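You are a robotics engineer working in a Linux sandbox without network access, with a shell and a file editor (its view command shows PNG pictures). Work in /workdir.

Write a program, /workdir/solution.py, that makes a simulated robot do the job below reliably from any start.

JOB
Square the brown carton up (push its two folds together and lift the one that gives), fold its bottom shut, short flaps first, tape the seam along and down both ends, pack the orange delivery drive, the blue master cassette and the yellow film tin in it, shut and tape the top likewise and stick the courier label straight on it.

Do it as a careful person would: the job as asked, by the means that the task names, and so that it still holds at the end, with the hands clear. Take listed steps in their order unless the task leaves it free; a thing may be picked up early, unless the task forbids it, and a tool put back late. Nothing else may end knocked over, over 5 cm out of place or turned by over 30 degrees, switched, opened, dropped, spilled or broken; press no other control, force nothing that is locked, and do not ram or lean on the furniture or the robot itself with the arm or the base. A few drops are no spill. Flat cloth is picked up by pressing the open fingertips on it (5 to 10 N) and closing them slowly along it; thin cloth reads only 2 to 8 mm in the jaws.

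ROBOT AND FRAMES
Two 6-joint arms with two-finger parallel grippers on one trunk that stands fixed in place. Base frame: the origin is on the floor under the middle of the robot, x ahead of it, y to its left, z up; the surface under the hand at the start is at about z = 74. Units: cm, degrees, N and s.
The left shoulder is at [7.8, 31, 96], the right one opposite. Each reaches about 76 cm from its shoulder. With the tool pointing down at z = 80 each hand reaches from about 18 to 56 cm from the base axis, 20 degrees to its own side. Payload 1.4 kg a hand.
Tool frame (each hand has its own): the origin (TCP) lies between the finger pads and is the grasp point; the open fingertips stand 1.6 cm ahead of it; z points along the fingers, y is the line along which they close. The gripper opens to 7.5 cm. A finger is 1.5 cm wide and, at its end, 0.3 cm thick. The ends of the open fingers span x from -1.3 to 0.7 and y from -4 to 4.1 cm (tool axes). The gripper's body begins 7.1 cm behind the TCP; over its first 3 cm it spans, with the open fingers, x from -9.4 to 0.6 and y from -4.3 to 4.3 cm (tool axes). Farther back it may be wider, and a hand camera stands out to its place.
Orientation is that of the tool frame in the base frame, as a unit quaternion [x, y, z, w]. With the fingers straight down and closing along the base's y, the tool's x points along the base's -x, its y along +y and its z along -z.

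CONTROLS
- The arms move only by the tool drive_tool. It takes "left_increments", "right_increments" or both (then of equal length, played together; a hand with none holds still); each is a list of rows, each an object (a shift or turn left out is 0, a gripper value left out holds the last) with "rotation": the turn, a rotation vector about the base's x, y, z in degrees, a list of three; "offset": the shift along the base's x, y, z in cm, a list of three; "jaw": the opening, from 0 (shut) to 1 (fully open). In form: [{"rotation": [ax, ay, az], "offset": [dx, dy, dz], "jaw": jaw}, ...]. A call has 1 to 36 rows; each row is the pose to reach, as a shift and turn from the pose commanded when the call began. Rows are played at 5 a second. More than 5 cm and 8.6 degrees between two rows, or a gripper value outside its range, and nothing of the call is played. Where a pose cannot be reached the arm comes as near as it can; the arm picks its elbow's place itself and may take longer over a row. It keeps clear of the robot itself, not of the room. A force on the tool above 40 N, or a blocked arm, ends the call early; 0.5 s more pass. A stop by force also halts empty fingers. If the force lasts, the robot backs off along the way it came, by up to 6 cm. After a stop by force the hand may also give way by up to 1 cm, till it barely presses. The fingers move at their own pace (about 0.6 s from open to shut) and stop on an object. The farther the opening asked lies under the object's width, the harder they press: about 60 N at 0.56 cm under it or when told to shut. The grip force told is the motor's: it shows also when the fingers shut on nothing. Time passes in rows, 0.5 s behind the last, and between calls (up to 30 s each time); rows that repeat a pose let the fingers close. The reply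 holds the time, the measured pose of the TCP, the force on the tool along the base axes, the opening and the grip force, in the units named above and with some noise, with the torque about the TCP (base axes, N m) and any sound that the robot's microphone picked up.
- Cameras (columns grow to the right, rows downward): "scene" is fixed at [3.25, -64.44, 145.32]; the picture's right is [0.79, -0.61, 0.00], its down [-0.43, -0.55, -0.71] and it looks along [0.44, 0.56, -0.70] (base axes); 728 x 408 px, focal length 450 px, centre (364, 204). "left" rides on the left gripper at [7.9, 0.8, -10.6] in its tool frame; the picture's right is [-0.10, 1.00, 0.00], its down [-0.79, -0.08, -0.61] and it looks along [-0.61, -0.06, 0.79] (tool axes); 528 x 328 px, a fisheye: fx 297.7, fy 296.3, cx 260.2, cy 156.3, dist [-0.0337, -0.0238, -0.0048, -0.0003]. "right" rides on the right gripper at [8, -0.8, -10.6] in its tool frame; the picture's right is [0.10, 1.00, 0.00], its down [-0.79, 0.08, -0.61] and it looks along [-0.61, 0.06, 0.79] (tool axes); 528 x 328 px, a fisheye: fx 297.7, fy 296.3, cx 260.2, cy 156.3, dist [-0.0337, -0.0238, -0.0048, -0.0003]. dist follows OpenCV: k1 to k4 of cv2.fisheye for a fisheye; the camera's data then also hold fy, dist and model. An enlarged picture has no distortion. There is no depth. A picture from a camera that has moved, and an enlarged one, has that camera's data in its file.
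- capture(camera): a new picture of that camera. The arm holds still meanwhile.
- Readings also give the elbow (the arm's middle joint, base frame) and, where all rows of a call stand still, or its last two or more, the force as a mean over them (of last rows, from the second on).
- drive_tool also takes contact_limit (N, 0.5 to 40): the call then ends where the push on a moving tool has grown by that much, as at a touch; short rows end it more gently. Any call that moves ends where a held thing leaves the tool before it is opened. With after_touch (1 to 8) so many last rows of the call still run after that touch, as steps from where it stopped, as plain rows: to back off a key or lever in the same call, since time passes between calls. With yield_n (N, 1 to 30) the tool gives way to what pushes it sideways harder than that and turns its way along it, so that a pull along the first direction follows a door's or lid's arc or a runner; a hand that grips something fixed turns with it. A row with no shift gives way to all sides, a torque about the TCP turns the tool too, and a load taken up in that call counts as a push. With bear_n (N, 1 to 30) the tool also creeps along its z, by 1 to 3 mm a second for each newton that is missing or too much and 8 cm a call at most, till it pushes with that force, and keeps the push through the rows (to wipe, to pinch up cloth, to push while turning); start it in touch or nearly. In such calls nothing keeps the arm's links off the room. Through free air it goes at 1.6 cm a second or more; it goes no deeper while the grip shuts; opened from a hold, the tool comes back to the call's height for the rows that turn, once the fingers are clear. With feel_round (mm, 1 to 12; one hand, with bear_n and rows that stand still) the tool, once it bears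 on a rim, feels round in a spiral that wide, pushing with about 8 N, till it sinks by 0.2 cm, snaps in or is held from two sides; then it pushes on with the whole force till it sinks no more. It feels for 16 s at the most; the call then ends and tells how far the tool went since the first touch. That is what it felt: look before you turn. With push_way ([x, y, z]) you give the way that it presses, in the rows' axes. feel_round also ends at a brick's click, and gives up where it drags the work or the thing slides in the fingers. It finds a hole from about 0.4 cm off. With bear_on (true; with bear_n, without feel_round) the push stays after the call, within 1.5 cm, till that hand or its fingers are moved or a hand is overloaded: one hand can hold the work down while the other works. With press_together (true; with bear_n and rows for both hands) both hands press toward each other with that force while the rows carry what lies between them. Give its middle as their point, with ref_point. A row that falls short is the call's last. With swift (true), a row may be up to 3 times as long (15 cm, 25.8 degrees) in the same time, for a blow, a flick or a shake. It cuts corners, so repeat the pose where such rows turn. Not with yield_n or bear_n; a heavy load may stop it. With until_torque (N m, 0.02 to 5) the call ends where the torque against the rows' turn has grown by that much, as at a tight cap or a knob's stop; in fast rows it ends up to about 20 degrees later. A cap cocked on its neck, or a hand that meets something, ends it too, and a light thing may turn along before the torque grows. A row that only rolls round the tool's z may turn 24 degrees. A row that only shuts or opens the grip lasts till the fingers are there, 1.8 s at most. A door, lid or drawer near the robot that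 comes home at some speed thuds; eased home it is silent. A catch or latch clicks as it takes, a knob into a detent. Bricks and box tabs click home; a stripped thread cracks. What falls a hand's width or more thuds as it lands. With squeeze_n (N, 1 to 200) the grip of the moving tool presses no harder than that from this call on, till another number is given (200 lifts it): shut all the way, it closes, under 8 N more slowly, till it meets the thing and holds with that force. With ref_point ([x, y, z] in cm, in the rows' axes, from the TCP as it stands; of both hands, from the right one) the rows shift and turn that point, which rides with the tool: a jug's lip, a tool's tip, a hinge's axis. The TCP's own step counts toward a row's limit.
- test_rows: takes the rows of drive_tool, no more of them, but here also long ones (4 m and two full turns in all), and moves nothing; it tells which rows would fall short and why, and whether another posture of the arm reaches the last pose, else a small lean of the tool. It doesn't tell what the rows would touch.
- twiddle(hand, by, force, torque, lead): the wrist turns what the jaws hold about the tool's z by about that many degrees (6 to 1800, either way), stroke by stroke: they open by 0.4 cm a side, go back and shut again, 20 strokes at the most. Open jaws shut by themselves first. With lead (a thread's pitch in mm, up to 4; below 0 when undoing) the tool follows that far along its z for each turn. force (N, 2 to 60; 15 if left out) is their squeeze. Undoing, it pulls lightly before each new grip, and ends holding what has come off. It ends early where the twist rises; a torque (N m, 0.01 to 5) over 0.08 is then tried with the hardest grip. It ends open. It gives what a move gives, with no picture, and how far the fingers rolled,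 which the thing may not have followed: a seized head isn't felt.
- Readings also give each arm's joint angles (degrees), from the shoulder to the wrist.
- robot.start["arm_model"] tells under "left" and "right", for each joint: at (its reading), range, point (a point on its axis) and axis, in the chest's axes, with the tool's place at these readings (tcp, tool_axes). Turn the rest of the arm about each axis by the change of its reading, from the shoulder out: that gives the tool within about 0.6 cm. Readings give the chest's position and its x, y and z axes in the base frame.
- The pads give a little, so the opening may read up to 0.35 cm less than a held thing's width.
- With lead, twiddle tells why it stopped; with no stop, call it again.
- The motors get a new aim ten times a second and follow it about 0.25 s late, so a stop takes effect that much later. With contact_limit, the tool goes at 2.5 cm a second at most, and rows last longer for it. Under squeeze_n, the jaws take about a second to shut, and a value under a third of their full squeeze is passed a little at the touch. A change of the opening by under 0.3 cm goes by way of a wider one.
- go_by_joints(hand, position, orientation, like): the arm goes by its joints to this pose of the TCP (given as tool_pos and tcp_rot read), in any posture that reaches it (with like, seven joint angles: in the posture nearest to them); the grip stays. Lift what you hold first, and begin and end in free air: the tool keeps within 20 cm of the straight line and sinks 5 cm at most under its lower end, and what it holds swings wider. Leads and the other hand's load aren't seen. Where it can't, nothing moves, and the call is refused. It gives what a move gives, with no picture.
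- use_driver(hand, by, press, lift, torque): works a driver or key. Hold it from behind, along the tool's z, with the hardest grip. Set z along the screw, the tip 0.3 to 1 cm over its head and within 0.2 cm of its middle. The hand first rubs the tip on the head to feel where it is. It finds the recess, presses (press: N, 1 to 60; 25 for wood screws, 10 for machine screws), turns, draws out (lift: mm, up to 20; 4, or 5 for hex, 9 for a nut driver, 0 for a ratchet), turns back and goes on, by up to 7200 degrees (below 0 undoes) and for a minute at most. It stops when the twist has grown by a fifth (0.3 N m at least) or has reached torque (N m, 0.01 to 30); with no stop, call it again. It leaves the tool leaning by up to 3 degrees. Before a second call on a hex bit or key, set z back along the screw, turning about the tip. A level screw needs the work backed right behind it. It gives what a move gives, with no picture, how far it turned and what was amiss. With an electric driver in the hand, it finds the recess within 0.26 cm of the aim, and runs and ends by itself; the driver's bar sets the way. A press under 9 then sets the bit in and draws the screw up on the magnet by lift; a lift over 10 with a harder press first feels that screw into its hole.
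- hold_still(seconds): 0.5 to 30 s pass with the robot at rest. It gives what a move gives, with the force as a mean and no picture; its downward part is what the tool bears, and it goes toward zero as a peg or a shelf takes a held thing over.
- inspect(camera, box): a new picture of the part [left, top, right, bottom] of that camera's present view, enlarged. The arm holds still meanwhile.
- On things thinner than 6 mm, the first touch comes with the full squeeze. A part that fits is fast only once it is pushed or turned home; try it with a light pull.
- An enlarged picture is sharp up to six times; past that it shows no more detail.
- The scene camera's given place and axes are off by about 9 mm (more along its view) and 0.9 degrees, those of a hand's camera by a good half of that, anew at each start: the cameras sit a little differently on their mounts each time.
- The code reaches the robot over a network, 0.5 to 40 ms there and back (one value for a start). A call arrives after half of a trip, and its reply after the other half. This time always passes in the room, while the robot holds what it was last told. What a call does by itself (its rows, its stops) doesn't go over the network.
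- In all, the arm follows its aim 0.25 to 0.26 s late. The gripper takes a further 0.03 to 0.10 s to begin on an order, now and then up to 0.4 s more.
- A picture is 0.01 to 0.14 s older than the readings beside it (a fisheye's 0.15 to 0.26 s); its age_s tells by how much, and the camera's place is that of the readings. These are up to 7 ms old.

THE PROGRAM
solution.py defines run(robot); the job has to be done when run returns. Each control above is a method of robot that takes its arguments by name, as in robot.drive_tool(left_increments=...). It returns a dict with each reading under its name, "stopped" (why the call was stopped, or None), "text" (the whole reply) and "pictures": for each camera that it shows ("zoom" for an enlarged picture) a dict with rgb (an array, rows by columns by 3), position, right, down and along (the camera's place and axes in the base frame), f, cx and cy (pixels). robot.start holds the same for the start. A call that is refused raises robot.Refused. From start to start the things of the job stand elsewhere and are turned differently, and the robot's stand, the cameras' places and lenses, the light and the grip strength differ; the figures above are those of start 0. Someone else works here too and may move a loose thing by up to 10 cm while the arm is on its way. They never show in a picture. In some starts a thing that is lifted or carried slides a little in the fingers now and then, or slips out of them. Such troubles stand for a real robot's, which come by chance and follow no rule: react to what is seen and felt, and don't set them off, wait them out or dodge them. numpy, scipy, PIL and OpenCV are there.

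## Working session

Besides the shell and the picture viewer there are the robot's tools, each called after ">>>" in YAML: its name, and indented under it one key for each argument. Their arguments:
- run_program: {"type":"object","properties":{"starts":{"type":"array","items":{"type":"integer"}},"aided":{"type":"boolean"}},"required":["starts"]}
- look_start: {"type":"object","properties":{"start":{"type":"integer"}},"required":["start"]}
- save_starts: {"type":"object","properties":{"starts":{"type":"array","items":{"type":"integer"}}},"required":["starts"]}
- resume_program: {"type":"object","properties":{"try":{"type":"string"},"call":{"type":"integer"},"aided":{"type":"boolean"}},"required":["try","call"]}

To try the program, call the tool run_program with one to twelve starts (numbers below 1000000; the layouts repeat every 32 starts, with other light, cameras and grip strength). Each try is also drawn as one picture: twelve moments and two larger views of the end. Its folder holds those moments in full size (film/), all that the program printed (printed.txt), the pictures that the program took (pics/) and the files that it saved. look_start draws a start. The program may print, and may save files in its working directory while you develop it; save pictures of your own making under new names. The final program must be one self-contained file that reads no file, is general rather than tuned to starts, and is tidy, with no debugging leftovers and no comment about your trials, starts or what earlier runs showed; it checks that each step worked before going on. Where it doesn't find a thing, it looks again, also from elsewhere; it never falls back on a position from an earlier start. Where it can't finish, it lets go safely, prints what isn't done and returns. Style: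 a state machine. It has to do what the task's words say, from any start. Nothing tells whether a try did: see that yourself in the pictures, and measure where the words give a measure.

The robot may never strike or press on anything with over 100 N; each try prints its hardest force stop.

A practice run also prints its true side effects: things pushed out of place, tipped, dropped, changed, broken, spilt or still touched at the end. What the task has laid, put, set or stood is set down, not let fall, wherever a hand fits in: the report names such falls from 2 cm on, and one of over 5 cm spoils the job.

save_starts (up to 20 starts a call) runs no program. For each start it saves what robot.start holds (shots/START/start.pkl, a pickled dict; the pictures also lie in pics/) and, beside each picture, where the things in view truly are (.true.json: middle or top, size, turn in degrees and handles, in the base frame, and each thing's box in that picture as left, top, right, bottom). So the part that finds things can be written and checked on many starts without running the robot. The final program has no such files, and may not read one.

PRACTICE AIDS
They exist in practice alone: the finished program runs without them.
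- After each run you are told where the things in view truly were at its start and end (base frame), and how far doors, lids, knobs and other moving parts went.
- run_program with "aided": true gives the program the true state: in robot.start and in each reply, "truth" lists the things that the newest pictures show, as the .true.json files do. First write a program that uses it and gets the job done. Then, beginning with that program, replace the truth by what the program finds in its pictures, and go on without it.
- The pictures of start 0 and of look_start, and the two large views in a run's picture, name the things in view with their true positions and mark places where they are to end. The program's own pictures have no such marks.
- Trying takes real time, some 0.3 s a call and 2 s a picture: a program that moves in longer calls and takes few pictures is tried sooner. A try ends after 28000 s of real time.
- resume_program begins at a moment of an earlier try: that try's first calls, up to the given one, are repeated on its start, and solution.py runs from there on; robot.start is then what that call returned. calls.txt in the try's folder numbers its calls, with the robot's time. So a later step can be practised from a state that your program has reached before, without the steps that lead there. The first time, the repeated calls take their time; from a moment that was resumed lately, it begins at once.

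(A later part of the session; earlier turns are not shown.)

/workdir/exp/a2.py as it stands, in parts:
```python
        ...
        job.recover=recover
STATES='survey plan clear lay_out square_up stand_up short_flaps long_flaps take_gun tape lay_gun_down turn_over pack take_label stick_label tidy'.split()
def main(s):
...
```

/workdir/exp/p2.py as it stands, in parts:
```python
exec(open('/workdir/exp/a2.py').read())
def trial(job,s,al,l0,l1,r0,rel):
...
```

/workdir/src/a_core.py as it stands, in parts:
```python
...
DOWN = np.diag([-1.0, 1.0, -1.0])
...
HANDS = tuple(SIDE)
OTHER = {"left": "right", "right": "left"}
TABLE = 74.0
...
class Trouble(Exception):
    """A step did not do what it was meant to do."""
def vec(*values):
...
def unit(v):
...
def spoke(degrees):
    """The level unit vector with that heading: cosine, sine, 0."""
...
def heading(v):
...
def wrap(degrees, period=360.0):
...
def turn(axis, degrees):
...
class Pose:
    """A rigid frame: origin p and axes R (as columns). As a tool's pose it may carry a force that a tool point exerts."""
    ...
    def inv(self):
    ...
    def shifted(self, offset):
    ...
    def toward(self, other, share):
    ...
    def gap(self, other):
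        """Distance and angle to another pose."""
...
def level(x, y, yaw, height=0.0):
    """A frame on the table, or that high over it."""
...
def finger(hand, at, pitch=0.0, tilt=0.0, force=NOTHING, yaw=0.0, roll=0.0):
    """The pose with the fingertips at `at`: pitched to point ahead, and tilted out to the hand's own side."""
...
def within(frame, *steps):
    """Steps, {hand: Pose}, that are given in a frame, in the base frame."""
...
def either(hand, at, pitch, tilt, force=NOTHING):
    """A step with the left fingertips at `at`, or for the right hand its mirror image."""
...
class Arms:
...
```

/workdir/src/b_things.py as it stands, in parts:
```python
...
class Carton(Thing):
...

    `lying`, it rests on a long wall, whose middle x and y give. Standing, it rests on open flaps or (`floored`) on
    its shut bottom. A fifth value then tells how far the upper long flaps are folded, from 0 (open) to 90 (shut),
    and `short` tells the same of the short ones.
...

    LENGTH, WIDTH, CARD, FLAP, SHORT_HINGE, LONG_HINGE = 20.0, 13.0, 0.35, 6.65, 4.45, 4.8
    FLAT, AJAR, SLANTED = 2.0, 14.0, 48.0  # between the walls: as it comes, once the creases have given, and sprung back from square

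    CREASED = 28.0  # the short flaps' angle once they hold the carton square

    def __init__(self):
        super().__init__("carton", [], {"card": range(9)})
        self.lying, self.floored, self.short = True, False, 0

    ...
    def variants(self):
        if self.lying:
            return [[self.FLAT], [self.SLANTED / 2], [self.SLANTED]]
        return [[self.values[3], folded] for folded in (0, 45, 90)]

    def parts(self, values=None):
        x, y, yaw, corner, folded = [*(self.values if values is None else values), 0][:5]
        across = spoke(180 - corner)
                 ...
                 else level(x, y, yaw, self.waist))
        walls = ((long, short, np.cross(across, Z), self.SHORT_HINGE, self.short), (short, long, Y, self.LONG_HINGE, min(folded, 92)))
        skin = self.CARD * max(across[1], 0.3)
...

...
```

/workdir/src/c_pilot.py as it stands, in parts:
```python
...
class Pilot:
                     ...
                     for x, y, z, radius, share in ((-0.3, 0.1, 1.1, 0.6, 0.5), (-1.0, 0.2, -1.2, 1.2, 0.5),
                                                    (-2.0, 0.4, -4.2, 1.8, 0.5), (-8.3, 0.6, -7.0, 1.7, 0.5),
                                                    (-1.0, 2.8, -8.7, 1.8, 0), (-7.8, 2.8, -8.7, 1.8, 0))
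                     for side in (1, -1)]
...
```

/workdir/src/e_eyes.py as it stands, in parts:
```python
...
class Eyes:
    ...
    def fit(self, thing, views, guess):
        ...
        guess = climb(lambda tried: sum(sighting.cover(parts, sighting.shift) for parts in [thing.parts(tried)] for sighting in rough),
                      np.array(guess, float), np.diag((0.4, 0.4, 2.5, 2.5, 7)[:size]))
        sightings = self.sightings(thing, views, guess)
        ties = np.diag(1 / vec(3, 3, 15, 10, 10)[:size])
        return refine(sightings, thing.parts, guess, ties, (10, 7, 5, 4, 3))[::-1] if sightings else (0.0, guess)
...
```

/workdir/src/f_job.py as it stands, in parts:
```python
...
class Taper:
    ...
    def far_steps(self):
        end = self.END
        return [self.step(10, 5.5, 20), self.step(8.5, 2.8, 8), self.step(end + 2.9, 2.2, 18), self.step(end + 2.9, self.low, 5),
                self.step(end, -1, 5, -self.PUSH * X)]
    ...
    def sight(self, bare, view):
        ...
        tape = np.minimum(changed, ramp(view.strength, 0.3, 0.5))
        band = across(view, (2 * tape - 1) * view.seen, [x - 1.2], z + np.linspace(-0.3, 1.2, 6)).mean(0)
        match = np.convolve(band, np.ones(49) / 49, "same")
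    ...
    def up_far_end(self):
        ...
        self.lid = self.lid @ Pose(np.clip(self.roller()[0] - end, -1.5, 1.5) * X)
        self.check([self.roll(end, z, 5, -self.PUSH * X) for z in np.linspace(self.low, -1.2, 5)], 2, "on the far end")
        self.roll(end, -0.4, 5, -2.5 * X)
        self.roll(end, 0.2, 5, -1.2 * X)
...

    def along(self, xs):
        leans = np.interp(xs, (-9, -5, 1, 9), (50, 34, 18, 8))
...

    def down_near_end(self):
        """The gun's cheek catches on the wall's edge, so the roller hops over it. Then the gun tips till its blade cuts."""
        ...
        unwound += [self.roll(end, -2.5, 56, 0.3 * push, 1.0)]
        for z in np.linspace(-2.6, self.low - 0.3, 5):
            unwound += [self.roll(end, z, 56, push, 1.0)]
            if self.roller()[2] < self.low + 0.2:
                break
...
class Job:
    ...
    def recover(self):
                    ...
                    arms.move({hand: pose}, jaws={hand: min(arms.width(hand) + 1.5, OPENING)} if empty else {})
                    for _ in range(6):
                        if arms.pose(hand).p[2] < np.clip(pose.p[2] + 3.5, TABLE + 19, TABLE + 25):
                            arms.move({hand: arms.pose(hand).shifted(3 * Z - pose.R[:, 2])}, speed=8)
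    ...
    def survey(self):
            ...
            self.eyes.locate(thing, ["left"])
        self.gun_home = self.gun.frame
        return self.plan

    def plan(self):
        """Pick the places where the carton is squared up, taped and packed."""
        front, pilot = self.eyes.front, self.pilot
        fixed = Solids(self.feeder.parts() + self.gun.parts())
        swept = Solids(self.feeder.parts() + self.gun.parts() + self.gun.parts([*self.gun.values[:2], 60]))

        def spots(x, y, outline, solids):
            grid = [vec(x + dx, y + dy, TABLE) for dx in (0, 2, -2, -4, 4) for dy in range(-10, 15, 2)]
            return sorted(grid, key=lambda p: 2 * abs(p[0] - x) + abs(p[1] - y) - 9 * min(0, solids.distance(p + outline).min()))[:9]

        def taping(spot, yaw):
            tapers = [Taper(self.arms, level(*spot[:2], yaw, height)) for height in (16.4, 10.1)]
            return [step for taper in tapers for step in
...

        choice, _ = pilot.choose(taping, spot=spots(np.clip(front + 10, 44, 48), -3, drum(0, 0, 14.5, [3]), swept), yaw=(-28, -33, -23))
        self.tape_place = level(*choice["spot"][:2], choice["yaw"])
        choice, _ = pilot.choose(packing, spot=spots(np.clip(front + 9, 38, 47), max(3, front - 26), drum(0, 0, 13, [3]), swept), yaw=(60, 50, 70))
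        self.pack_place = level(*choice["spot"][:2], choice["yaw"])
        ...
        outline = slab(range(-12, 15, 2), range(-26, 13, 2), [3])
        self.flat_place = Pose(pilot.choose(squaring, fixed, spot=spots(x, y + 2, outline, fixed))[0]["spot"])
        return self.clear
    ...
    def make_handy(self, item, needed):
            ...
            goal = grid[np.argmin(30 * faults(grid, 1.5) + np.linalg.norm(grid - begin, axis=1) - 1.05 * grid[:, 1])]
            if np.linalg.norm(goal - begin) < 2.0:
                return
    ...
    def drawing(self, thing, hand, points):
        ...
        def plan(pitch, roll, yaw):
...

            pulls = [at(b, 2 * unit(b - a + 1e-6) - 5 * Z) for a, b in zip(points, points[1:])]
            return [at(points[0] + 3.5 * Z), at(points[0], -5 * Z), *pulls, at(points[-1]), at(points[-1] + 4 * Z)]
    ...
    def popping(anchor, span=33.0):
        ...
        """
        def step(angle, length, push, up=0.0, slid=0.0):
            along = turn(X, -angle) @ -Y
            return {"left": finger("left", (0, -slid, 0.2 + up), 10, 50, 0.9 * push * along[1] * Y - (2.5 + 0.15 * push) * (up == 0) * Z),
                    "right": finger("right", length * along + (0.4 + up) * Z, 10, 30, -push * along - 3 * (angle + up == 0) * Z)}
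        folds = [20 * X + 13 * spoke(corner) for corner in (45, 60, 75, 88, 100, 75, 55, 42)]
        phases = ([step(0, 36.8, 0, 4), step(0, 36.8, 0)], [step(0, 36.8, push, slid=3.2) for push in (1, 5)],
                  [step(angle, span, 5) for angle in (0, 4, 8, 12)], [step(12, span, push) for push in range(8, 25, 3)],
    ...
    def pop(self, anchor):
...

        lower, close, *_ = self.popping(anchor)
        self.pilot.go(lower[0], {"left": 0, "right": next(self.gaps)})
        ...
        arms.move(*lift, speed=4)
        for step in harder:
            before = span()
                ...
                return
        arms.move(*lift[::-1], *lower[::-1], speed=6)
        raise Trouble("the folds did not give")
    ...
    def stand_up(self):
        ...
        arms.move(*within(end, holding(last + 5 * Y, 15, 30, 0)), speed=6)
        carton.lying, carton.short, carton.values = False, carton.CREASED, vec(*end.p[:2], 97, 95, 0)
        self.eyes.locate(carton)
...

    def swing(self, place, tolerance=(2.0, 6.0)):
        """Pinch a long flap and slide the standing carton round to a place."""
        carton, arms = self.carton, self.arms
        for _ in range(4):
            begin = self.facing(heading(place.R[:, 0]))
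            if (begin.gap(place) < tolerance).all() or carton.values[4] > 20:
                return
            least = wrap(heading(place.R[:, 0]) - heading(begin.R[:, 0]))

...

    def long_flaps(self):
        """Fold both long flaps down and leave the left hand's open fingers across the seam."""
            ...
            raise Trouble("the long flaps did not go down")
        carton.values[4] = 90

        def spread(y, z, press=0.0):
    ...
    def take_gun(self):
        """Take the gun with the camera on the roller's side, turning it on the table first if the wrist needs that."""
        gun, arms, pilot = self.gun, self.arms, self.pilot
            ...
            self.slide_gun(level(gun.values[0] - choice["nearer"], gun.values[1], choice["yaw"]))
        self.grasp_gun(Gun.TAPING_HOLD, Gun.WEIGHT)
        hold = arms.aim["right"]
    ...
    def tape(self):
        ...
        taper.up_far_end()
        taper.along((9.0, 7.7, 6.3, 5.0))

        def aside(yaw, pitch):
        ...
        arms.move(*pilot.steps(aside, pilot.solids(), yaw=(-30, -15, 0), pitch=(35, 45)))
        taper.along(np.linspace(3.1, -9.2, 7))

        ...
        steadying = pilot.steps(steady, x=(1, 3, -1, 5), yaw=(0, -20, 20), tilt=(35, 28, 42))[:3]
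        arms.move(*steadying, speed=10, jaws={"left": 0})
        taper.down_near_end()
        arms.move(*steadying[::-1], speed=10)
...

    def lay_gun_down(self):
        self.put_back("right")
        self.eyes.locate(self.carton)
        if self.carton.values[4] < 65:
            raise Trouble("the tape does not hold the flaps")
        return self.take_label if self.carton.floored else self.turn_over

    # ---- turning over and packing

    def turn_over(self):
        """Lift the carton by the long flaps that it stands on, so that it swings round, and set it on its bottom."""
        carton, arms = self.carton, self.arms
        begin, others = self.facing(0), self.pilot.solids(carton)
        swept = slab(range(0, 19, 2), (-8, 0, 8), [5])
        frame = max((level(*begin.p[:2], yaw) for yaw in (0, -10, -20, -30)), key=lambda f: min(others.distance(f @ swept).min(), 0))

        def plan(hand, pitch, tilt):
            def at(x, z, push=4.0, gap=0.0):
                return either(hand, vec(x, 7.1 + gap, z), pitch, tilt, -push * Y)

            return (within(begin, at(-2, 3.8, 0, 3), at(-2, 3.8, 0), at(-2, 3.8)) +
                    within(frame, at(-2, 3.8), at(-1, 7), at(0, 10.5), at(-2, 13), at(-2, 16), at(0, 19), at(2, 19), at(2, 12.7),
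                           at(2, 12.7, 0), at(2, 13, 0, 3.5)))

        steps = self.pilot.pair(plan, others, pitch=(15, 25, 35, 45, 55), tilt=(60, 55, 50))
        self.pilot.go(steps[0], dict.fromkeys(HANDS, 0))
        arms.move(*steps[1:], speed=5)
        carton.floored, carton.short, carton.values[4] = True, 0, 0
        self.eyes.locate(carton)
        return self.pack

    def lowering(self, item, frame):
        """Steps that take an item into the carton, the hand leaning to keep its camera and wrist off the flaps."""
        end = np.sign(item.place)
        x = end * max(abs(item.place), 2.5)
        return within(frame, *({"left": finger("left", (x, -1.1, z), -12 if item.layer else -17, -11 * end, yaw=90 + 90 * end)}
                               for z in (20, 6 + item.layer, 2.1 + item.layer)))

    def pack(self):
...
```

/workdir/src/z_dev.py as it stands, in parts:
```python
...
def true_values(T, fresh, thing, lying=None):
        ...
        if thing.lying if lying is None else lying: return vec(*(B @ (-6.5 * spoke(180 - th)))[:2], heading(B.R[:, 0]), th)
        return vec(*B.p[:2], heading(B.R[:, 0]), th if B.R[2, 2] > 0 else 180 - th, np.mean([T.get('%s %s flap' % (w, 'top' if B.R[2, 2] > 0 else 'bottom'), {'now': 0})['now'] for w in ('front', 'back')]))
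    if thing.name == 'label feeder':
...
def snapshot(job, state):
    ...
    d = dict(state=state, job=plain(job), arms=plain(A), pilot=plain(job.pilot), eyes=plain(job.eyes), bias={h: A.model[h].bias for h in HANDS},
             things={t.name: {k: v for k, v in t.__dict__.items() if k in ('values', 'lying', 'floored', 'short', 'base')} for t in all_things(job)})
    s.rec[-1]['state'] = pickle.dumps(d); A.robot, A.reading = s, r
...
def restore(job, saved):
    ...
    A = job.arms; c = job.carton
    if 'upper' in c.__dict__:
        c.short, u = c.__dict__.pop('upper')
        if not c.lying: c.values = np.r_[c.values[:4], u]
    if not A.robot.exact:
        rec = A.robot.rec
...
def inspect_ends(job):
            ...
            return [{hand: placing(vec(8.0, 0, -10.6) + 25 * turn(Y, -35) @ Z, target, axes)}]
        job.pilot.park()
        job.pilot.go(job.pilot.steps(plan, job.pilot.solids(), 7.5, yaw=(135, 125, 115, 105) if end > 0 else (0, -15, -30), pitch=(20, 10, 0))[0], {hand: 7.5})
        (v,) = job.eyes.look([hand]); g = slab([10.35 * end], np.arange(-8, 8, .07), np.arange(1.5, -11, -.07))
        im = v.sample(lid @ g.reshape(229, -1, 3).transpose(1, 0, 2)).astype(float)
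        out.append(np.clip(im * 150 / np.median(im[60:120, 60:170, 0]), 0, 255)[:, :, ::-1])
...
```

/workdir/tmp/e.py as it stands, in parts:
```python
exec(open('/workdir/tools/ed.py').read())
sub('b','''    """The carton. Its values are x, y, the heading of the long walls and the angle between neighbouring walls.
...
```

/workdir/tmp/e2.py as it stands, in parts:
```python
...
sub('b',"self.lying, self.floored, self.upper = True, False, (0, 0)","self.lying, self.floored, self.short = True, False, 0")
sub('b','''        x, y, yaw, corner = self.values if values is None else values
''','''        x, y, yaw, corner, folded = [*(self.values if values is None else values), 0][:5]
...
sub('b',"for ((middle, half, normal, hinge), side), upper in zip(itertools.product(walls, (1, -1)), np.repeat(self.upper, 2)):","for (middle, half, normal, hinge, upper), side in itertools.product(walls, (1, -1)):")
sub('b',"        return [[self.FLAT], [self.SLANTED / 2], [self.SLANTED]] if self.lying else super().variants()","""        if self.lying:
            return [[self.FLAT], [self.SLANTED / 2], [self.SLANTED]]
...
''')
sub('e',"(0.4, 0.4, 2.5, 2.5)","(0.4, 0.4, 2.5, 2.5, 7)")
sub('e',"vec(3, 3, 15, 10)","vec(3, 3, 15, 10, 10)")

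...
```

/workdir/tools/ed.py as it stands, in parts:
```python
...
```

```bash
cd /workdir && cat > tmp/e1.py <<'EOF'
exec(open('/workdir/tools/ed.py').read())
# ---- A: pop
sub('f','''        def step(angle, length, push, up=0.0, slid=0.0):
            along = turn(X, -angle) @ -Y
            return {"left": finger("left", (0, -slid, 0.2 + up), 10, 50, 0.9''','''        def step(angle, length, push, up=0.0, slid=0.0, tilt=50):
            along = turn(X, -angle) @ -Y
            return {"left": finger("left", (0, -slid, 0.2 + up), 10, tilt, 0.9''')
sub('f','''([step(0, 36.8, 0, 4), step(0, 36.8, 0)], [step(0, 36.8, push, slid=3.2) for push in (1, 5)],''',
 '''([step(0, 36.8, 0, up, tilt=-5) for up in (4, 0)], [step(0, 36.8, push, slid=3.2, tilt=-5) for push in (1, 5)],''')
between('f','''        lower, close, *_ = self.popping(anchor)''','''        for step in harder:''','''        def from_here():
            if not 30.0 < span() < 34.5:
                raise Trouble("the flat carton is not between the fingertips")
            return self.popping(Pose((*arms.tip("left")[:2], TABLE), anchor.R), span())[2:]

        (over, down), close, *_ = self.popping(anchor)
        self.pilot.go(over, {"left": 0, "right": next(self.gaps)})
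        arms.move(down, speed=6)
        arms.move(*close, speed=3)
        arms.move(from_here()[0][0])
        lift, harder, arc, away = from_here()
        arms.move(*lift, speed=4)
''')
sub('f','arms.move(*lift[::-1], *lower[::-1], speed=6)','arms.move(*lift[::-1], over, speed=6)')
sub('c','''                                                    (-2.0, 0.4, -4.2, 1.8, 0.5), (-8.3, 0.6, -7.0, 1.7, 0.5),
                                                    (-1.0, 2.8, -8.7, 1.8, 0), (-7.8, 2.8, -8.7, 1.8, 0))''',
'''                                                    (-2.0, 0.4, -4.2, 1.8, 0.5), (-4.6, 0.4, -3.2, 1.4, 0.5),
                                                    (-8.0, 0.5, -5.6, 1.6, 0.5), (-1.0, 2.8, -8.7, 1.8, 0),
                                                    (-7.8, 2.8, -8.7, 1.8, 0))''')
sub('f','''        self.gun_home = self.gun.frame
        return self.plan
''','''        self.gun_home = self.gun.frame
        return self.turn_gun

    def turn_gun(self):
        """Slide the gun out of the carton's way, and round to where the wrist can take it for taping."""
        x, y, own = self.gun.values

        def plan(yaw, nearer, aside):
            return within(level(x - nearer, aside, yaw), {"right": Gun.TAPING_HOLD}, {"right": Gun.TAPING_HOLD.shifted(7 * Z)})

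        if y > -37 or self.pilot.choose(plan, yaw=[own], nearer=[0], aside=[y])[1] < 0:
            choice, _ = self.pilot.choose(plan, yaw=range(30, 75, 10), nearer=(0, 2, 4, 6, 8), aside=[min(y, -39.5)])
            self.slide_gun(level(x - choice["nearer"], choice["aside"], choice["yaw"]))
        return self.plan
''')
sub('f','''        swept = Solids(self.feeder.parts() + self.gun.parts() + self.gun.parts([*self.gun.values[:2], 60]))

        def spots(x, y, outline, solids):''','''
        def spots(x, y, outline):''')
sub('f','9 * min(0, solids.distance(p + outline)','9 * min(0, fixed.distance(p + outline)')
sub('f','drum(0, 0, 14.5, [3]), swept)','drum(0, 0, 14.5, [3]))')
sub('f','drum(0, 0, 13, [3]), swept)','drum(0, 0, 13, [3]))')
sub('f','spots(x, y + 2, outline, fixed)','spots(x, y + 2, outline)')
between('f','''        """Take the gun with the camera on the roller's side, turning''','''        self.grasp_gun(Gun.TAPING_HOLD''','''        """Take the gun with the camera on the roller's side."""
        arms = self.arms
        self.eyes.locate(self.gun, ["right"])
        self.turn_gun()
''')
# ---- B: sight
sub('f','self.step(8.5, 2.8, 8)','self.step(8.5, 2.5, 8)')
# ---- C: flap angles as attributes
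between('b','''    its shut bottom. A fifth value''','''    """

    LENGTH''','''    its shut bottom; `short` and `long` then tell how far the upper flaps are folded, from 0 (open) to 90 (shut).
''')
sub('b','''    CREASED = 28.0  # the short flaps' angle once they hold the carton square''','''    CREASED, SPRUNG = 28.0, 45.0  # the short flaps once they hold the carton square, and the long ones when let go''')
sub('b','''and sprung back from square

''','''and sprung back from square
''')
sub('b','''        self.lying, self.floored, self.short = True, False, 0''','''        self.lying, self.floored, self.taped, self.short, self.long = True, False, False, 0, 0''')
sub('b','''        if self.lying:
            return [[self.FLAT], [self.SLANTED / 2], [self.SLANTED]]
        return [[self.values[3], folded] for folded in (0, 45, 90)]''','''        return [[self.FLAT], [self.SLANTED / 2], [self.SLANTED]] if self.lying else super().variants()''')
sub('b','x, y, yaw, corner, folded = [*(self.values if values is None else values), 0][:5]','x, y, yaw, corner = self.values if values is None else values')
sub('b','self.LONG_HINGE, min(folded, 92))','self.LONG_HINGE, self.long)')
sub('e','(0.4, 0.4, 2.5, 2.5, 7)','(0.4, 0.4, 2.5, 2.5)')
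sub('e','vec(3, 3, 15, 10, 10)','vec(3, 3, 15, 10)')
sub('f','vec(*end.p[:2], 97, 95, 0)','vec(*end.p[:2], 97, 95)')
sub('f','''        carton.values[4] = 90
''','''        carton.long = 90
''')
sub('f','''                pilot.park()
                if self.gun_home:''','''                pilot.park()
                if not self.carton.taped:
                    self.carton.long = min(self.carton.long, Carton.SPRUNG)
                if self.gun_home:''')
between('f','''    def lay_gun_down(self):''','''    def lowering(self''','''    def lay_gun_down(self):
        carton = self.carton
        self.put_back("right")
        self.eyes.locate(carton)
        if self.feel(carton.lid + 1.2):
            carton.taped = False
            raise Trouble("the tape does not hold the flaps")
        return self.take_label if carton.floored else self.turn_over

    def feel(self, height):
        """Tells whether the left fingertips meet a long flap on their way down to a height."""
        def plan(pitch):
            return within(self.facing(0, height), *({"left": finger("left", (0, 3, z), pitch)} for z in (6, 0)))

        over, down = self.pilot.steps(plan, pitch=(15, 25, 35))
        self.pilot.go(over, {"left": 0})
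        self.arms.move(down, speed=6, dwell=1)
        push = self.arms.push("left")
        self.arms.move(over)
        return push[2] < -4.5

    # ---- turning over and packing

    def turn_over(self):
        """Lift the carton by the long flaps that it stands on, so that it swings round, and set it on its bottom."""
        carton, others = self.carton, self.pilot.solids(self.carton)
        begin, swept = self.facing(0), slab(range(0, 19, 2), (-8, 0, 8), [5])
        frame = max((level(*begin.p[:2], yaw) for yaw in (0, -10, -20, -30)), key=lambda f: min(others.distance(f @ swept).min(), 0))
        way = ((-2, 3.8), (-1, 7), (0, 10.5), (-2, 13), (-2, 16), (0, 19), (2, 19), (2, 12.7))
        self.carry(begin @ Pose((-2, 0, 3.8)), *(frame @ Pose((x, 0, z)) for x, z in way))
        carton.floored, carton.taped, carton.short, carton.long = True, False, 0, 0
        self.eyes.locate(carton)
        if self.feel(carton.lid + carton.FLAP - 2.3):
            carton.floored, carton.taped, carton.short, carton.long = False, True, 90, 90
            raise Trouble("the carton did not swing round")
        return self.pack

''')
# ---- E: carry, steadying
sub('f','''    def swing(self, place, tolerance=(2.0, 6.0)):
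        """Pinch a long flap and slide the standing carton round to a place."""
        carton, arms = self.carton, self.arms
        for _ in range(4):
            begin = self.facing(heading(place.R[:, 0]))
            if (begin.gap(place) < tolerance).all() or carton.values[4] > 20:
                return
''','''    def carry(self, *way):
        """Take the standing carton between two fingertips, one on each long side, and their middle through the frames."""
        def plan(hand, pitch, tilt):
            def at(frame, push=4.0, gap=0.0):
                return within(frame, either(hand, (7.1 + gap) * Y, pitch, tilt, -push * Y))[0]

            return [at(way[0], 0, 3), at(way[0], 0), *map(at, way), at(way[-1], 0), at(way[-1], 0, 3.5)]

        beside, *steps = self.pilot.pair(plan, self.pilot.solids(self.carton), pitch=(15, 25, 35, 45, 55), tilt=(60, 55, 50))
        self.pilot.go(beside, dict.fromkeys(HANDS, 0))
        self.arms.move(*steps, speed=5)

    def swing(self, place, tolerance=(2.0, 6.0)):
        """Slide the standing carton round to a place."""
        carton = self.carton
        for _ in range(4):
            begin = self.facing(heading(place.R[:, 0]))
            if (begin.gap(place) < tolerance).all():
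                return
            if carton.long:
                self.carry(*(begin.toward(place, share).shifted(3.8 * Z) for share in (0, 0.5, 1)))
            else:
                self.tow(begin, place)
            carton.values[:3] = *place.p[:2], heading(place.R[:, 0])
            self.eyes.locate(carton)
            tolerance = 1.25 * np.array(tolerance)
        raise Trouble("the carton did not slide to its place")

    def tow(self, begin, place):
        """Pinch an open long flap and draw the carton by it."""
''')
between('f','''            least = wrap(heading(place.R[:, 0])''','''    def long_flaps(self)''','''        arms, least = self.arms, wrap(heading(place.R[:, 0]) - heading(begin.R[:, 0]))

        def plan(hand, side, back, lean, pitch, angle):
            hold = Pose((0, side * 6.67, self.carton.lid + 4.4), turn(Z, back) @ turn(Y, -lean) @ DOWN)
            way = [Pose(begin.toward(place, share).p, turn(Z, share * angle) @ begin.R) @ hold for share in np.linspace(0, 1, 7)]
            first, last = (Pose(pose.p + 5 * Z, turn(spoke(self.pilot.outward(hand, pose.p) - 90), pitch) @ pose.R)
                           for pose in (way[0], way[-1]))
            return [{hand: pose} for pose in (first, *way, last)]

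        steps = self.pilot.steps(plan, self.pilot.solids(self.carton), hand=("right", "left"), side=(1, -1), back=(0, 180),
                                 lean=(0, 15, -15, 30, -30), pitch=(10, 25), angle=(least, least - math.copysign(180, least)))
        (hand,) = steps[0]
        self.pilot.park(OTHER[hand])
        self.pilot.go(steps[0], {hand: 4.5})
        arms.move(steps[1], speed=6)
        arms.move(jaws={hand: 0})
        arms.move(*steps[2:-1], spin=30, speed=10)
        arms.move(jaws={hand: 3.5})
        arms.move(steps[-1], speed=8)

''')
sub('f','''        arms.move(*steadying, speed=10, jaws={"left": 0})
''','''        pilot.go(steadying[0], {"left": 0})
        arms.move(*steadying[1:], speed=10)
''')
# ---- D: tape checks
sub('f','''        self.check([self.roll(end, z, 5, -self.PUSH * X) for z in np.linspace(self.low, -1.2, 5)], 2, "on the far end")
''','''        unwound = [self.roll(end, z, 5, -self.PUSH * X) for z in np.linspace(self.low, -2.2, 4)]
        self.check([*unwound, any(self.roll(end, z, 5, -self.PUSH * X) for z in (-1.3, -0.9, -0.5))], 2, "on the far end")
''')
between('f','''    def along(self, xs):''','''    def down_near_end''','''    def begin_seam(self):
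        """Roll toward the left hand, as far as it takes for the tape to hold the flaps."""
        unwound = [self.roll(x, 1.5, 9, -self.PUSH * Z) for x in (9.0, 7.7, 6.3)]
        self.check([*unwound, any(self.roll(x, 1.5, 10, -self.PUSH * Z) for x in (5.0, 4.3, 3.7))], 2, "on the flaps")

    def finish_seam(self):
        xs = np.linspace(3.4, -9.2, 8)
        leans = np.interp(xs, (-9, -5, 1, 9), (50, 34, 18, 8))
        self.check([self.roll(x, 1.5, lean, -self.PUSH * Z) for x, lean in zip(xs, leans)], 5, "along the seam")

''')
sub('f','''        taper.along((9.0, 7.7, 6.3, 5.0))
''','''        taper.begin_seam()
        carton.taped = True
''')
sub('f','taper.along(np.linspace(3.1, -9.2, 7))','taper.finish_seam()')
sub('f','''        for z in np.linspace(-2.6, self.low - 0.3, 5):
            unwound += [self.roll(end, z, 56, push, 1.0)]
            if self.roller()[2] < self.low + 0.2:''','''        for z in np.linspace(-2.6, -5.6, 6):
            unwound += [self.roll(end, z, 56, push, 1.0)]
            if self.roller()[2] < (self.low + 0.2 if sum(unwound) > 2 else -4.9):''')
# ---- F: clear
sub('f','if np.linalg.norm(goal - begin) < 2.0:','if np.linalg.norm(goal - begin) < 2.0 + tries:')
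sub('f','''        for _ in range(6):
            if faults(item''','''        for tries in range(6):
            if faults(item''')
sub('f','2 * unit(b - a + 1e-6) - 5 * Z','3 * unit(b - a + 1e-6) - 5 * Z')
# dev
sub('z',''', np.mean([T.get('%s %s flap' % (w, 'top' if B.R[2, 2] > 0 else 'bottom'), {'now': 0})['now'] for w in ('front', 'back')]))''',')')
sub('z',"'floored', 'short', 'base')","'floored', 'short', 'long', 'taped', 'base')")
sub('z','''    if 'upper' in c.__dict__:
        c.short, u = c.__dict__.pop('upper')
        if not c.lying: c.values = np.r_[c.values[:4], u]
''','''    if len(c.values) > 4: c.long = 90 * (c.values[4] > 60); c.taped = bool(c.long); c.values = c.values[:4]
''')
sub('/workdir/exp/a2.py',"survey plan clear","survey turn_gun plan clear")
EOF
python3 tmp/e1.py && echo ok
grep -h "sight\|roller does not" runs/071_*/log.txt | cut -c1-80 | head -40; for s in 0 1; do grep -B1 -A1 "does not show" runs/071_start$s/log.txt | cut -c1-150| head -8; done
```

```text
ok
!! #198 tape: the tape gun's roller does not show over the seam
  #238 sight shift 0.1 roller 8.7,0.1,3.2
!! #457 tape: the tape gun's roller does not show over the seam
!! #498 tape: the tape gun's roller does not show over the seam
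  #189 sight shift -0.2 roller 8.7,0.5,3.2
!! #248 tape: the tape gun's roller does not show over the seam
!! #288 tape: the tape gun's roller does not show over the seam
  #299 sight shift 0.0 roller 9.0,0.4,3.6
  #349 sight shift -0.7 roller 9.0,1.1,3.7
  #197 sight shift -1.6 roller 8.8,1.8,3.2
  #258 sight shift -0.3 roller 8.8,0.5,3.1
  #486 sight shift -0.2 roller 8.8,0.5,3.4
  #197 sight shift -0.0 roller 8.7,0.1,3.3
  #416 sight shift -0.9 roller 8.7,1.0,3.2
#192 t274 == take_gun L[-5.2,0.9,-0.3] F1,-0,-22 w3.6|  true 29.7,-26.9,-4.4 a91|  box 43.5,-4.9,85.4 y-117 r-0 p-180 th87 bot 97/99/90/90 top 0/0/0/1
!! #198 tape: the tape gun's roller does not show over the seam
#198 t284    L[-5.3,0.9,-0.3] F1,-0,-22 w3.6| R[9.1,0.6,3.3] F-0.2,-0.3,-0.6 w2.2|  true 8.6,0.4,2.7 a8|  box 43.5,-4.9,85.4 y-117 r-0 p-180 th87 bot 
--
#451 t671 == take_gun L[-5.6,1.0,-0.3] F0,-0,-22 w3.6|  true 30.2,-28.1,1.7 a91|  box 43.3,-4.2,79.0 y64 r-0 p-0 th87 bot 91?/89/90/90 top 90/93/90/90
!! #457 tape: the tape gun's roller does not show over the seam
#457 t682    L[-5.6,1.0,-0.3] F0,-0,-22 w3.6| R[9.0,0.6,3.3] F-0.2,-0.2,-0.7 w2.2|  true 8.6,0.4,2.8 a8|  box 43.2,-4.2,79.0 y64 r0 p-0 th87 bot 91?/8
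--
#242 t348 == take_gun L[-6.5,1.4,-0.4] F2,0,-24 w3.6|  true 29.8,-24.6,-4.6 a91|  box 43.3,-5.4,85.4 y-117 r0 p180 th87 bot 100/102/90/90 top 0/0/0/2
!! #248 tape: the tape gun's roller does not show over the seam
#248 t358    L[-6.5,1.3,-0.4] F3,0,-24 w3.6| R[9.2,1.3,3.4] F0.0,-0.1,-0.7 w2.2|  true 9.1,0.8,2.5 a7|  box 43.3,-5.4,85.4 y-117 r0 p180 th87 bot 100/
--
#282 t416 == take_gun L[-6.3,1.4,-0.3] F3,-0,-25 w3.6|  true 29.7,-24.6,-4.6 a91|  box 43.0,-5.7,85.4 y-116 r0 p180 th87 bot 99/102/90/90 top 0/0/0/3
!! #288 tape: the tape gun's roller does not show over the seam
#288 t426    L[-6.4,1.5,-0.3] F2,-0,-24 w3.6| R[9.3,1.1,3.4] F-0.1,-0.0,-0.8 w2.2|  true 9.0,0.6,2.6 a7|  box 43.0,-5.7,85.4 y-116 r0 p180 th87 bot 99
```

```bash
cd /workdir && cat > tmp/s2.py <<'EOF'
exec(open('/workdir/tools/play.py').read())
ev={0:(198,238,457,498),1:(189,248,288,299,349),3:(197,),4:(258,486),9:(197,416)}
tiles=[]
for st,ks in ev.items():
    P=Play(71,st)
    for k in ks:
        P.state(k); shots=[j for j in P.shots if j<=k][-2:]
        bare=P.view(shots[0]); view=P.view(shots[1]); job=P.job
        T=Taper(P.A,job.facing(0,job.carton.lid)); x,y,z=T.roller(); ys=np.arange(-70,71)/10
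        def across(view,image,xs,zs): return view.sample(T.lid @ slab(xs, zs, ys).reshape(-1, len(ys), 3)[..., (0, 2, 1)], image.astype(np.float32))
        zs=z+np.arange(3,-3,-.1)
        changed = ramp(np.abs(np.log((view.smooth + 9) / (bare.smooth + 9))).max(-1), 0.2, 0.4)
        tape = np.minimum(changed, ramp(view.strength, 0.3, 0.5))
        a=across(view,view.rgb,[x-1.2],zs)[:,:,::-1]; b=across(view,(2*tape-1)*view.seen,[x-1.2],zs)
        out=[]
        for lo,hi in((-.3,1.2),(-.9,.3),(-1.2,0)):
            m=np.convolve(b[(zs>z+lo)&(zs<z+hi)].mean(0),np.ones(49)/49,'same'); out.append('%.2f@%.1f'%(m.max(),ys[m>m.max()-.01].mean()-y))
        print(st,k,*out)
        t=np.vstack([a,np.dstack([(b+1)*127]*3)]).astype(np.uint8); t[30,::4]=(0,255,0); t[90,::4]=(0,255,0); tiles.append(cv2.resize(t,None,fx=1.4,fy=1.4))
tiles.append(0*tiles[0])
cv2.imwrite('tmp/a.png',np.vstack([np.hstack(tiles[i:i+5]) for i in (0,5,10)]))
EOF
python3 tmp/s2.py
```

```text
0 198 0.27@0.6 0.82@0.5 0.96@0.5
0 238 0.35@0.6 0.90@0.5 0.97@0.5
0 457 0.29@0.5 0.86@0.6 0.98@0.6
0 498 0.21@0.8 0.76@0.6 0.95@0.5
1 189 0.76@0.3 0.88@0.1 0.90@0.1
1 248 0.15@0.0 0.65@-0.1 0.86@-0.2
1 288 0.34@0.0 0.89@-0.0 0.97@-0.1Traceback (most recent call last):
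  File "/workdir/tmp/s2.py", line 12, in <module>
    changed = ramp(np.abs(np.log((view.smooth + 9) / (bare.smooth + 9))).max(-1), 0.2, 0.4)
                                 ~~~~~~~~~~~~~~~~~~^~~~~~~~~~~~~~~~~~~
ValueError: operands could not be broadcast together with shapes (408,728,3) (328,528,3) 
```

View /workdir/tmp/a.png

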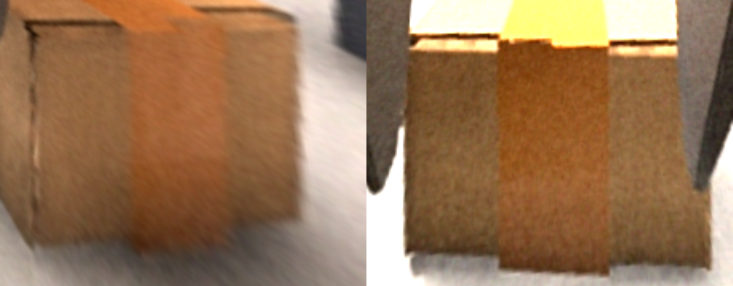

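```bash
cd /workdir && sed -i 's/^ev=.*/ev={0:(198,238,457,498),1:(189,248,288),3:(299,349),4:(258,486),9:(197,416)}/; s/^tiles.append(0\*tiles\[0\])/tiles+=[0*tiles[0]]*2/' tmp/s2.py && grep -c sight runs/071_*/log.txt | tr '\n' ' '; python3 tmp/s2.py | tail -6
```

```text
runs/071_start0/log.txt:1 runs/071_start1/log.txt:1 runs/071_start10/log.txt:0 runs/071_start3/log.txt:2 runs/071_start4/log.txt:3 runs/071_start6/log.txt:0 runs/071_start7/log.txt:0 runs/071_start9/log.txt:2 3 299 0.46@1.4 0.77@1.3 0.78@1.2
3 349 0.32@1.2 0.73@1.2 0.75@1.1
4 258 0.24@0.7 0.66@0.6 0.73@0.5
4 486 0.43@0.7 0.61@0.3 0.67@0.2
9 197 0.42@0.4 0.89@0.3 0.95@0.3
9 416 0.42@1.5 0.72@1.1 0.80@0.4
```

View /workdir/tmp/a.png

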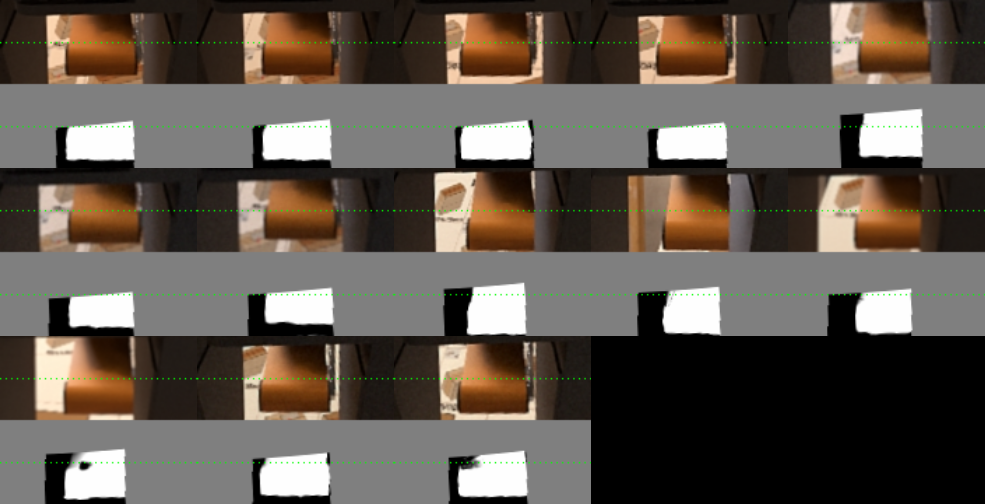

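```bash
cd /workdir && python3 - <<'EOF'
exec(open('/workdir/tools/ed.py').read())
sub('f','z + np.linspace(-0.3, 1.2, 6)','z - np.linspace(0.4, 1.8, 6)')
sub('f','self.step(8.5, 2.5, 8)','self.step(8.5, 2.8, 8)')
EOF
cat > tmp/s3.py <<'EOF'
exec(open('/workdir/tools/play.py').read())
import re
tiles=[]
for st in (0,4,9):
    P=Play(71,st); ks=[int(m) for m in re.findall(r'#(\d+) t\d+ == pack',open('runs/071_start%d/log.txt'%st).read())]; row=[]
    for k,i in zip(ks,range(3)):
        P.state(k); job=P.job; j=[j for j in P.shots if j<=k][-4]; v=P.view(j); item=job.items[i]
        frame=job.facing(heading(job.pack_place.R[:,0])); c=frame@vec(item.place,-.5,item.layer+.7+item.height)
        g=slab(np.arange(-8,8,.08),np.arange(-8,8,.08),[0]).reshape(200,200,3)@frame.R.T+c
        col=v.sample(g,v.colour(item.colour).astype(np.float32)); pale=v.sample(g,v.colour('pale').astype(np.float32))
        row+=[v.sample(g)[:,:,::-1],(np.dstack([pale,col,col])*127+127).astype(np.uint8)]
    tiles.append(np.hstack(row))
cv2.imwrite('tmp/a.png',cv2.resize(np.vstack(tiles),None,fx=.8,fy=.8))
EOF
python3 tmp/s3.py
```

```text
(no output)
```

View /workdir/tmp/a.png

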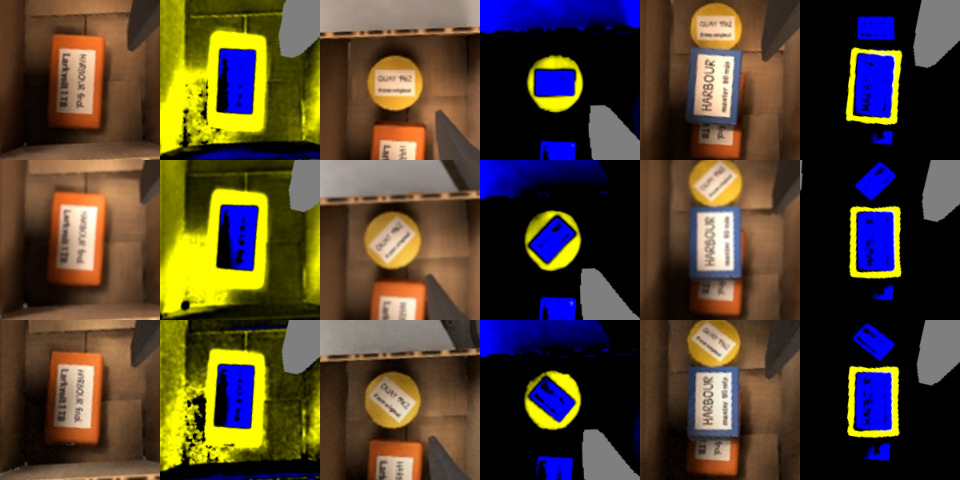

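```bash
cd /workdir && cat > tmp/s4.py <<'EOF'
exec(open('/workdir/tools/play.py').read())
rows=[]
for st,k in((9,491),(4,556)):
    P=Play(71,st); sh=[j for j in P.shots if j>=k][:4]; print(sh); row=[]
    for j in sh[:3]:
        P.state(j); v=P.view(j); row.append(cv2.resize(v.rgb[:,:,::-1],(396,246)))
        t=truth_of(P.rec[j]).get('courier label'); lid=P.job.facing(0,P.job.carton.lid)
        if t and j<sh[2]: print({a:b for a,b in t.items() if a in('size','yaw','tilt')},lid.inv()@t['centre'],heading(lid.R[:,0]),lid.inv()@P.A.tip('left'),P.job.label_tilt,P.A.width('left'))
    rows.append(np.hstack(row))
cv2.imwrite('tmp/a.png',np.vstack(rows))
EOF
python3 tmp/s4.py
```

```text
[491, 502, 503, 505]
{'size': [5.6, 10.0, 0.0], 'yaw': -112.0, 'tilt': 36} [0.99 0.58 5.83] -25.799842588696293 [-2.04 -0.19  8.3 ] 40 0.04
{'size': [5.6, 10.0, 0.0], 'yaw': -113.0, 'tilt': 0} [ 0.5   0.45 -0.08] -25.799842588696293 [-12.83   3.6    9.21] 40 7.49
[556, 567, 568, 570]
{'size': [5.6, 10.0, 0.0], 'yaw': -116.0, 'tilt': 36} [1.1  0.19 6.52] -26.810575668994964 [-2.42 -0.57  8.69] 10 0.02
{'size': [5.6, 10.0, 0.0], 'yaw': -116.0, 'tilt': 0} [ 0.25  0.32 -0.08] -26.810575668994964 [-12.78   3.36   9.66] 10 7.49
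```

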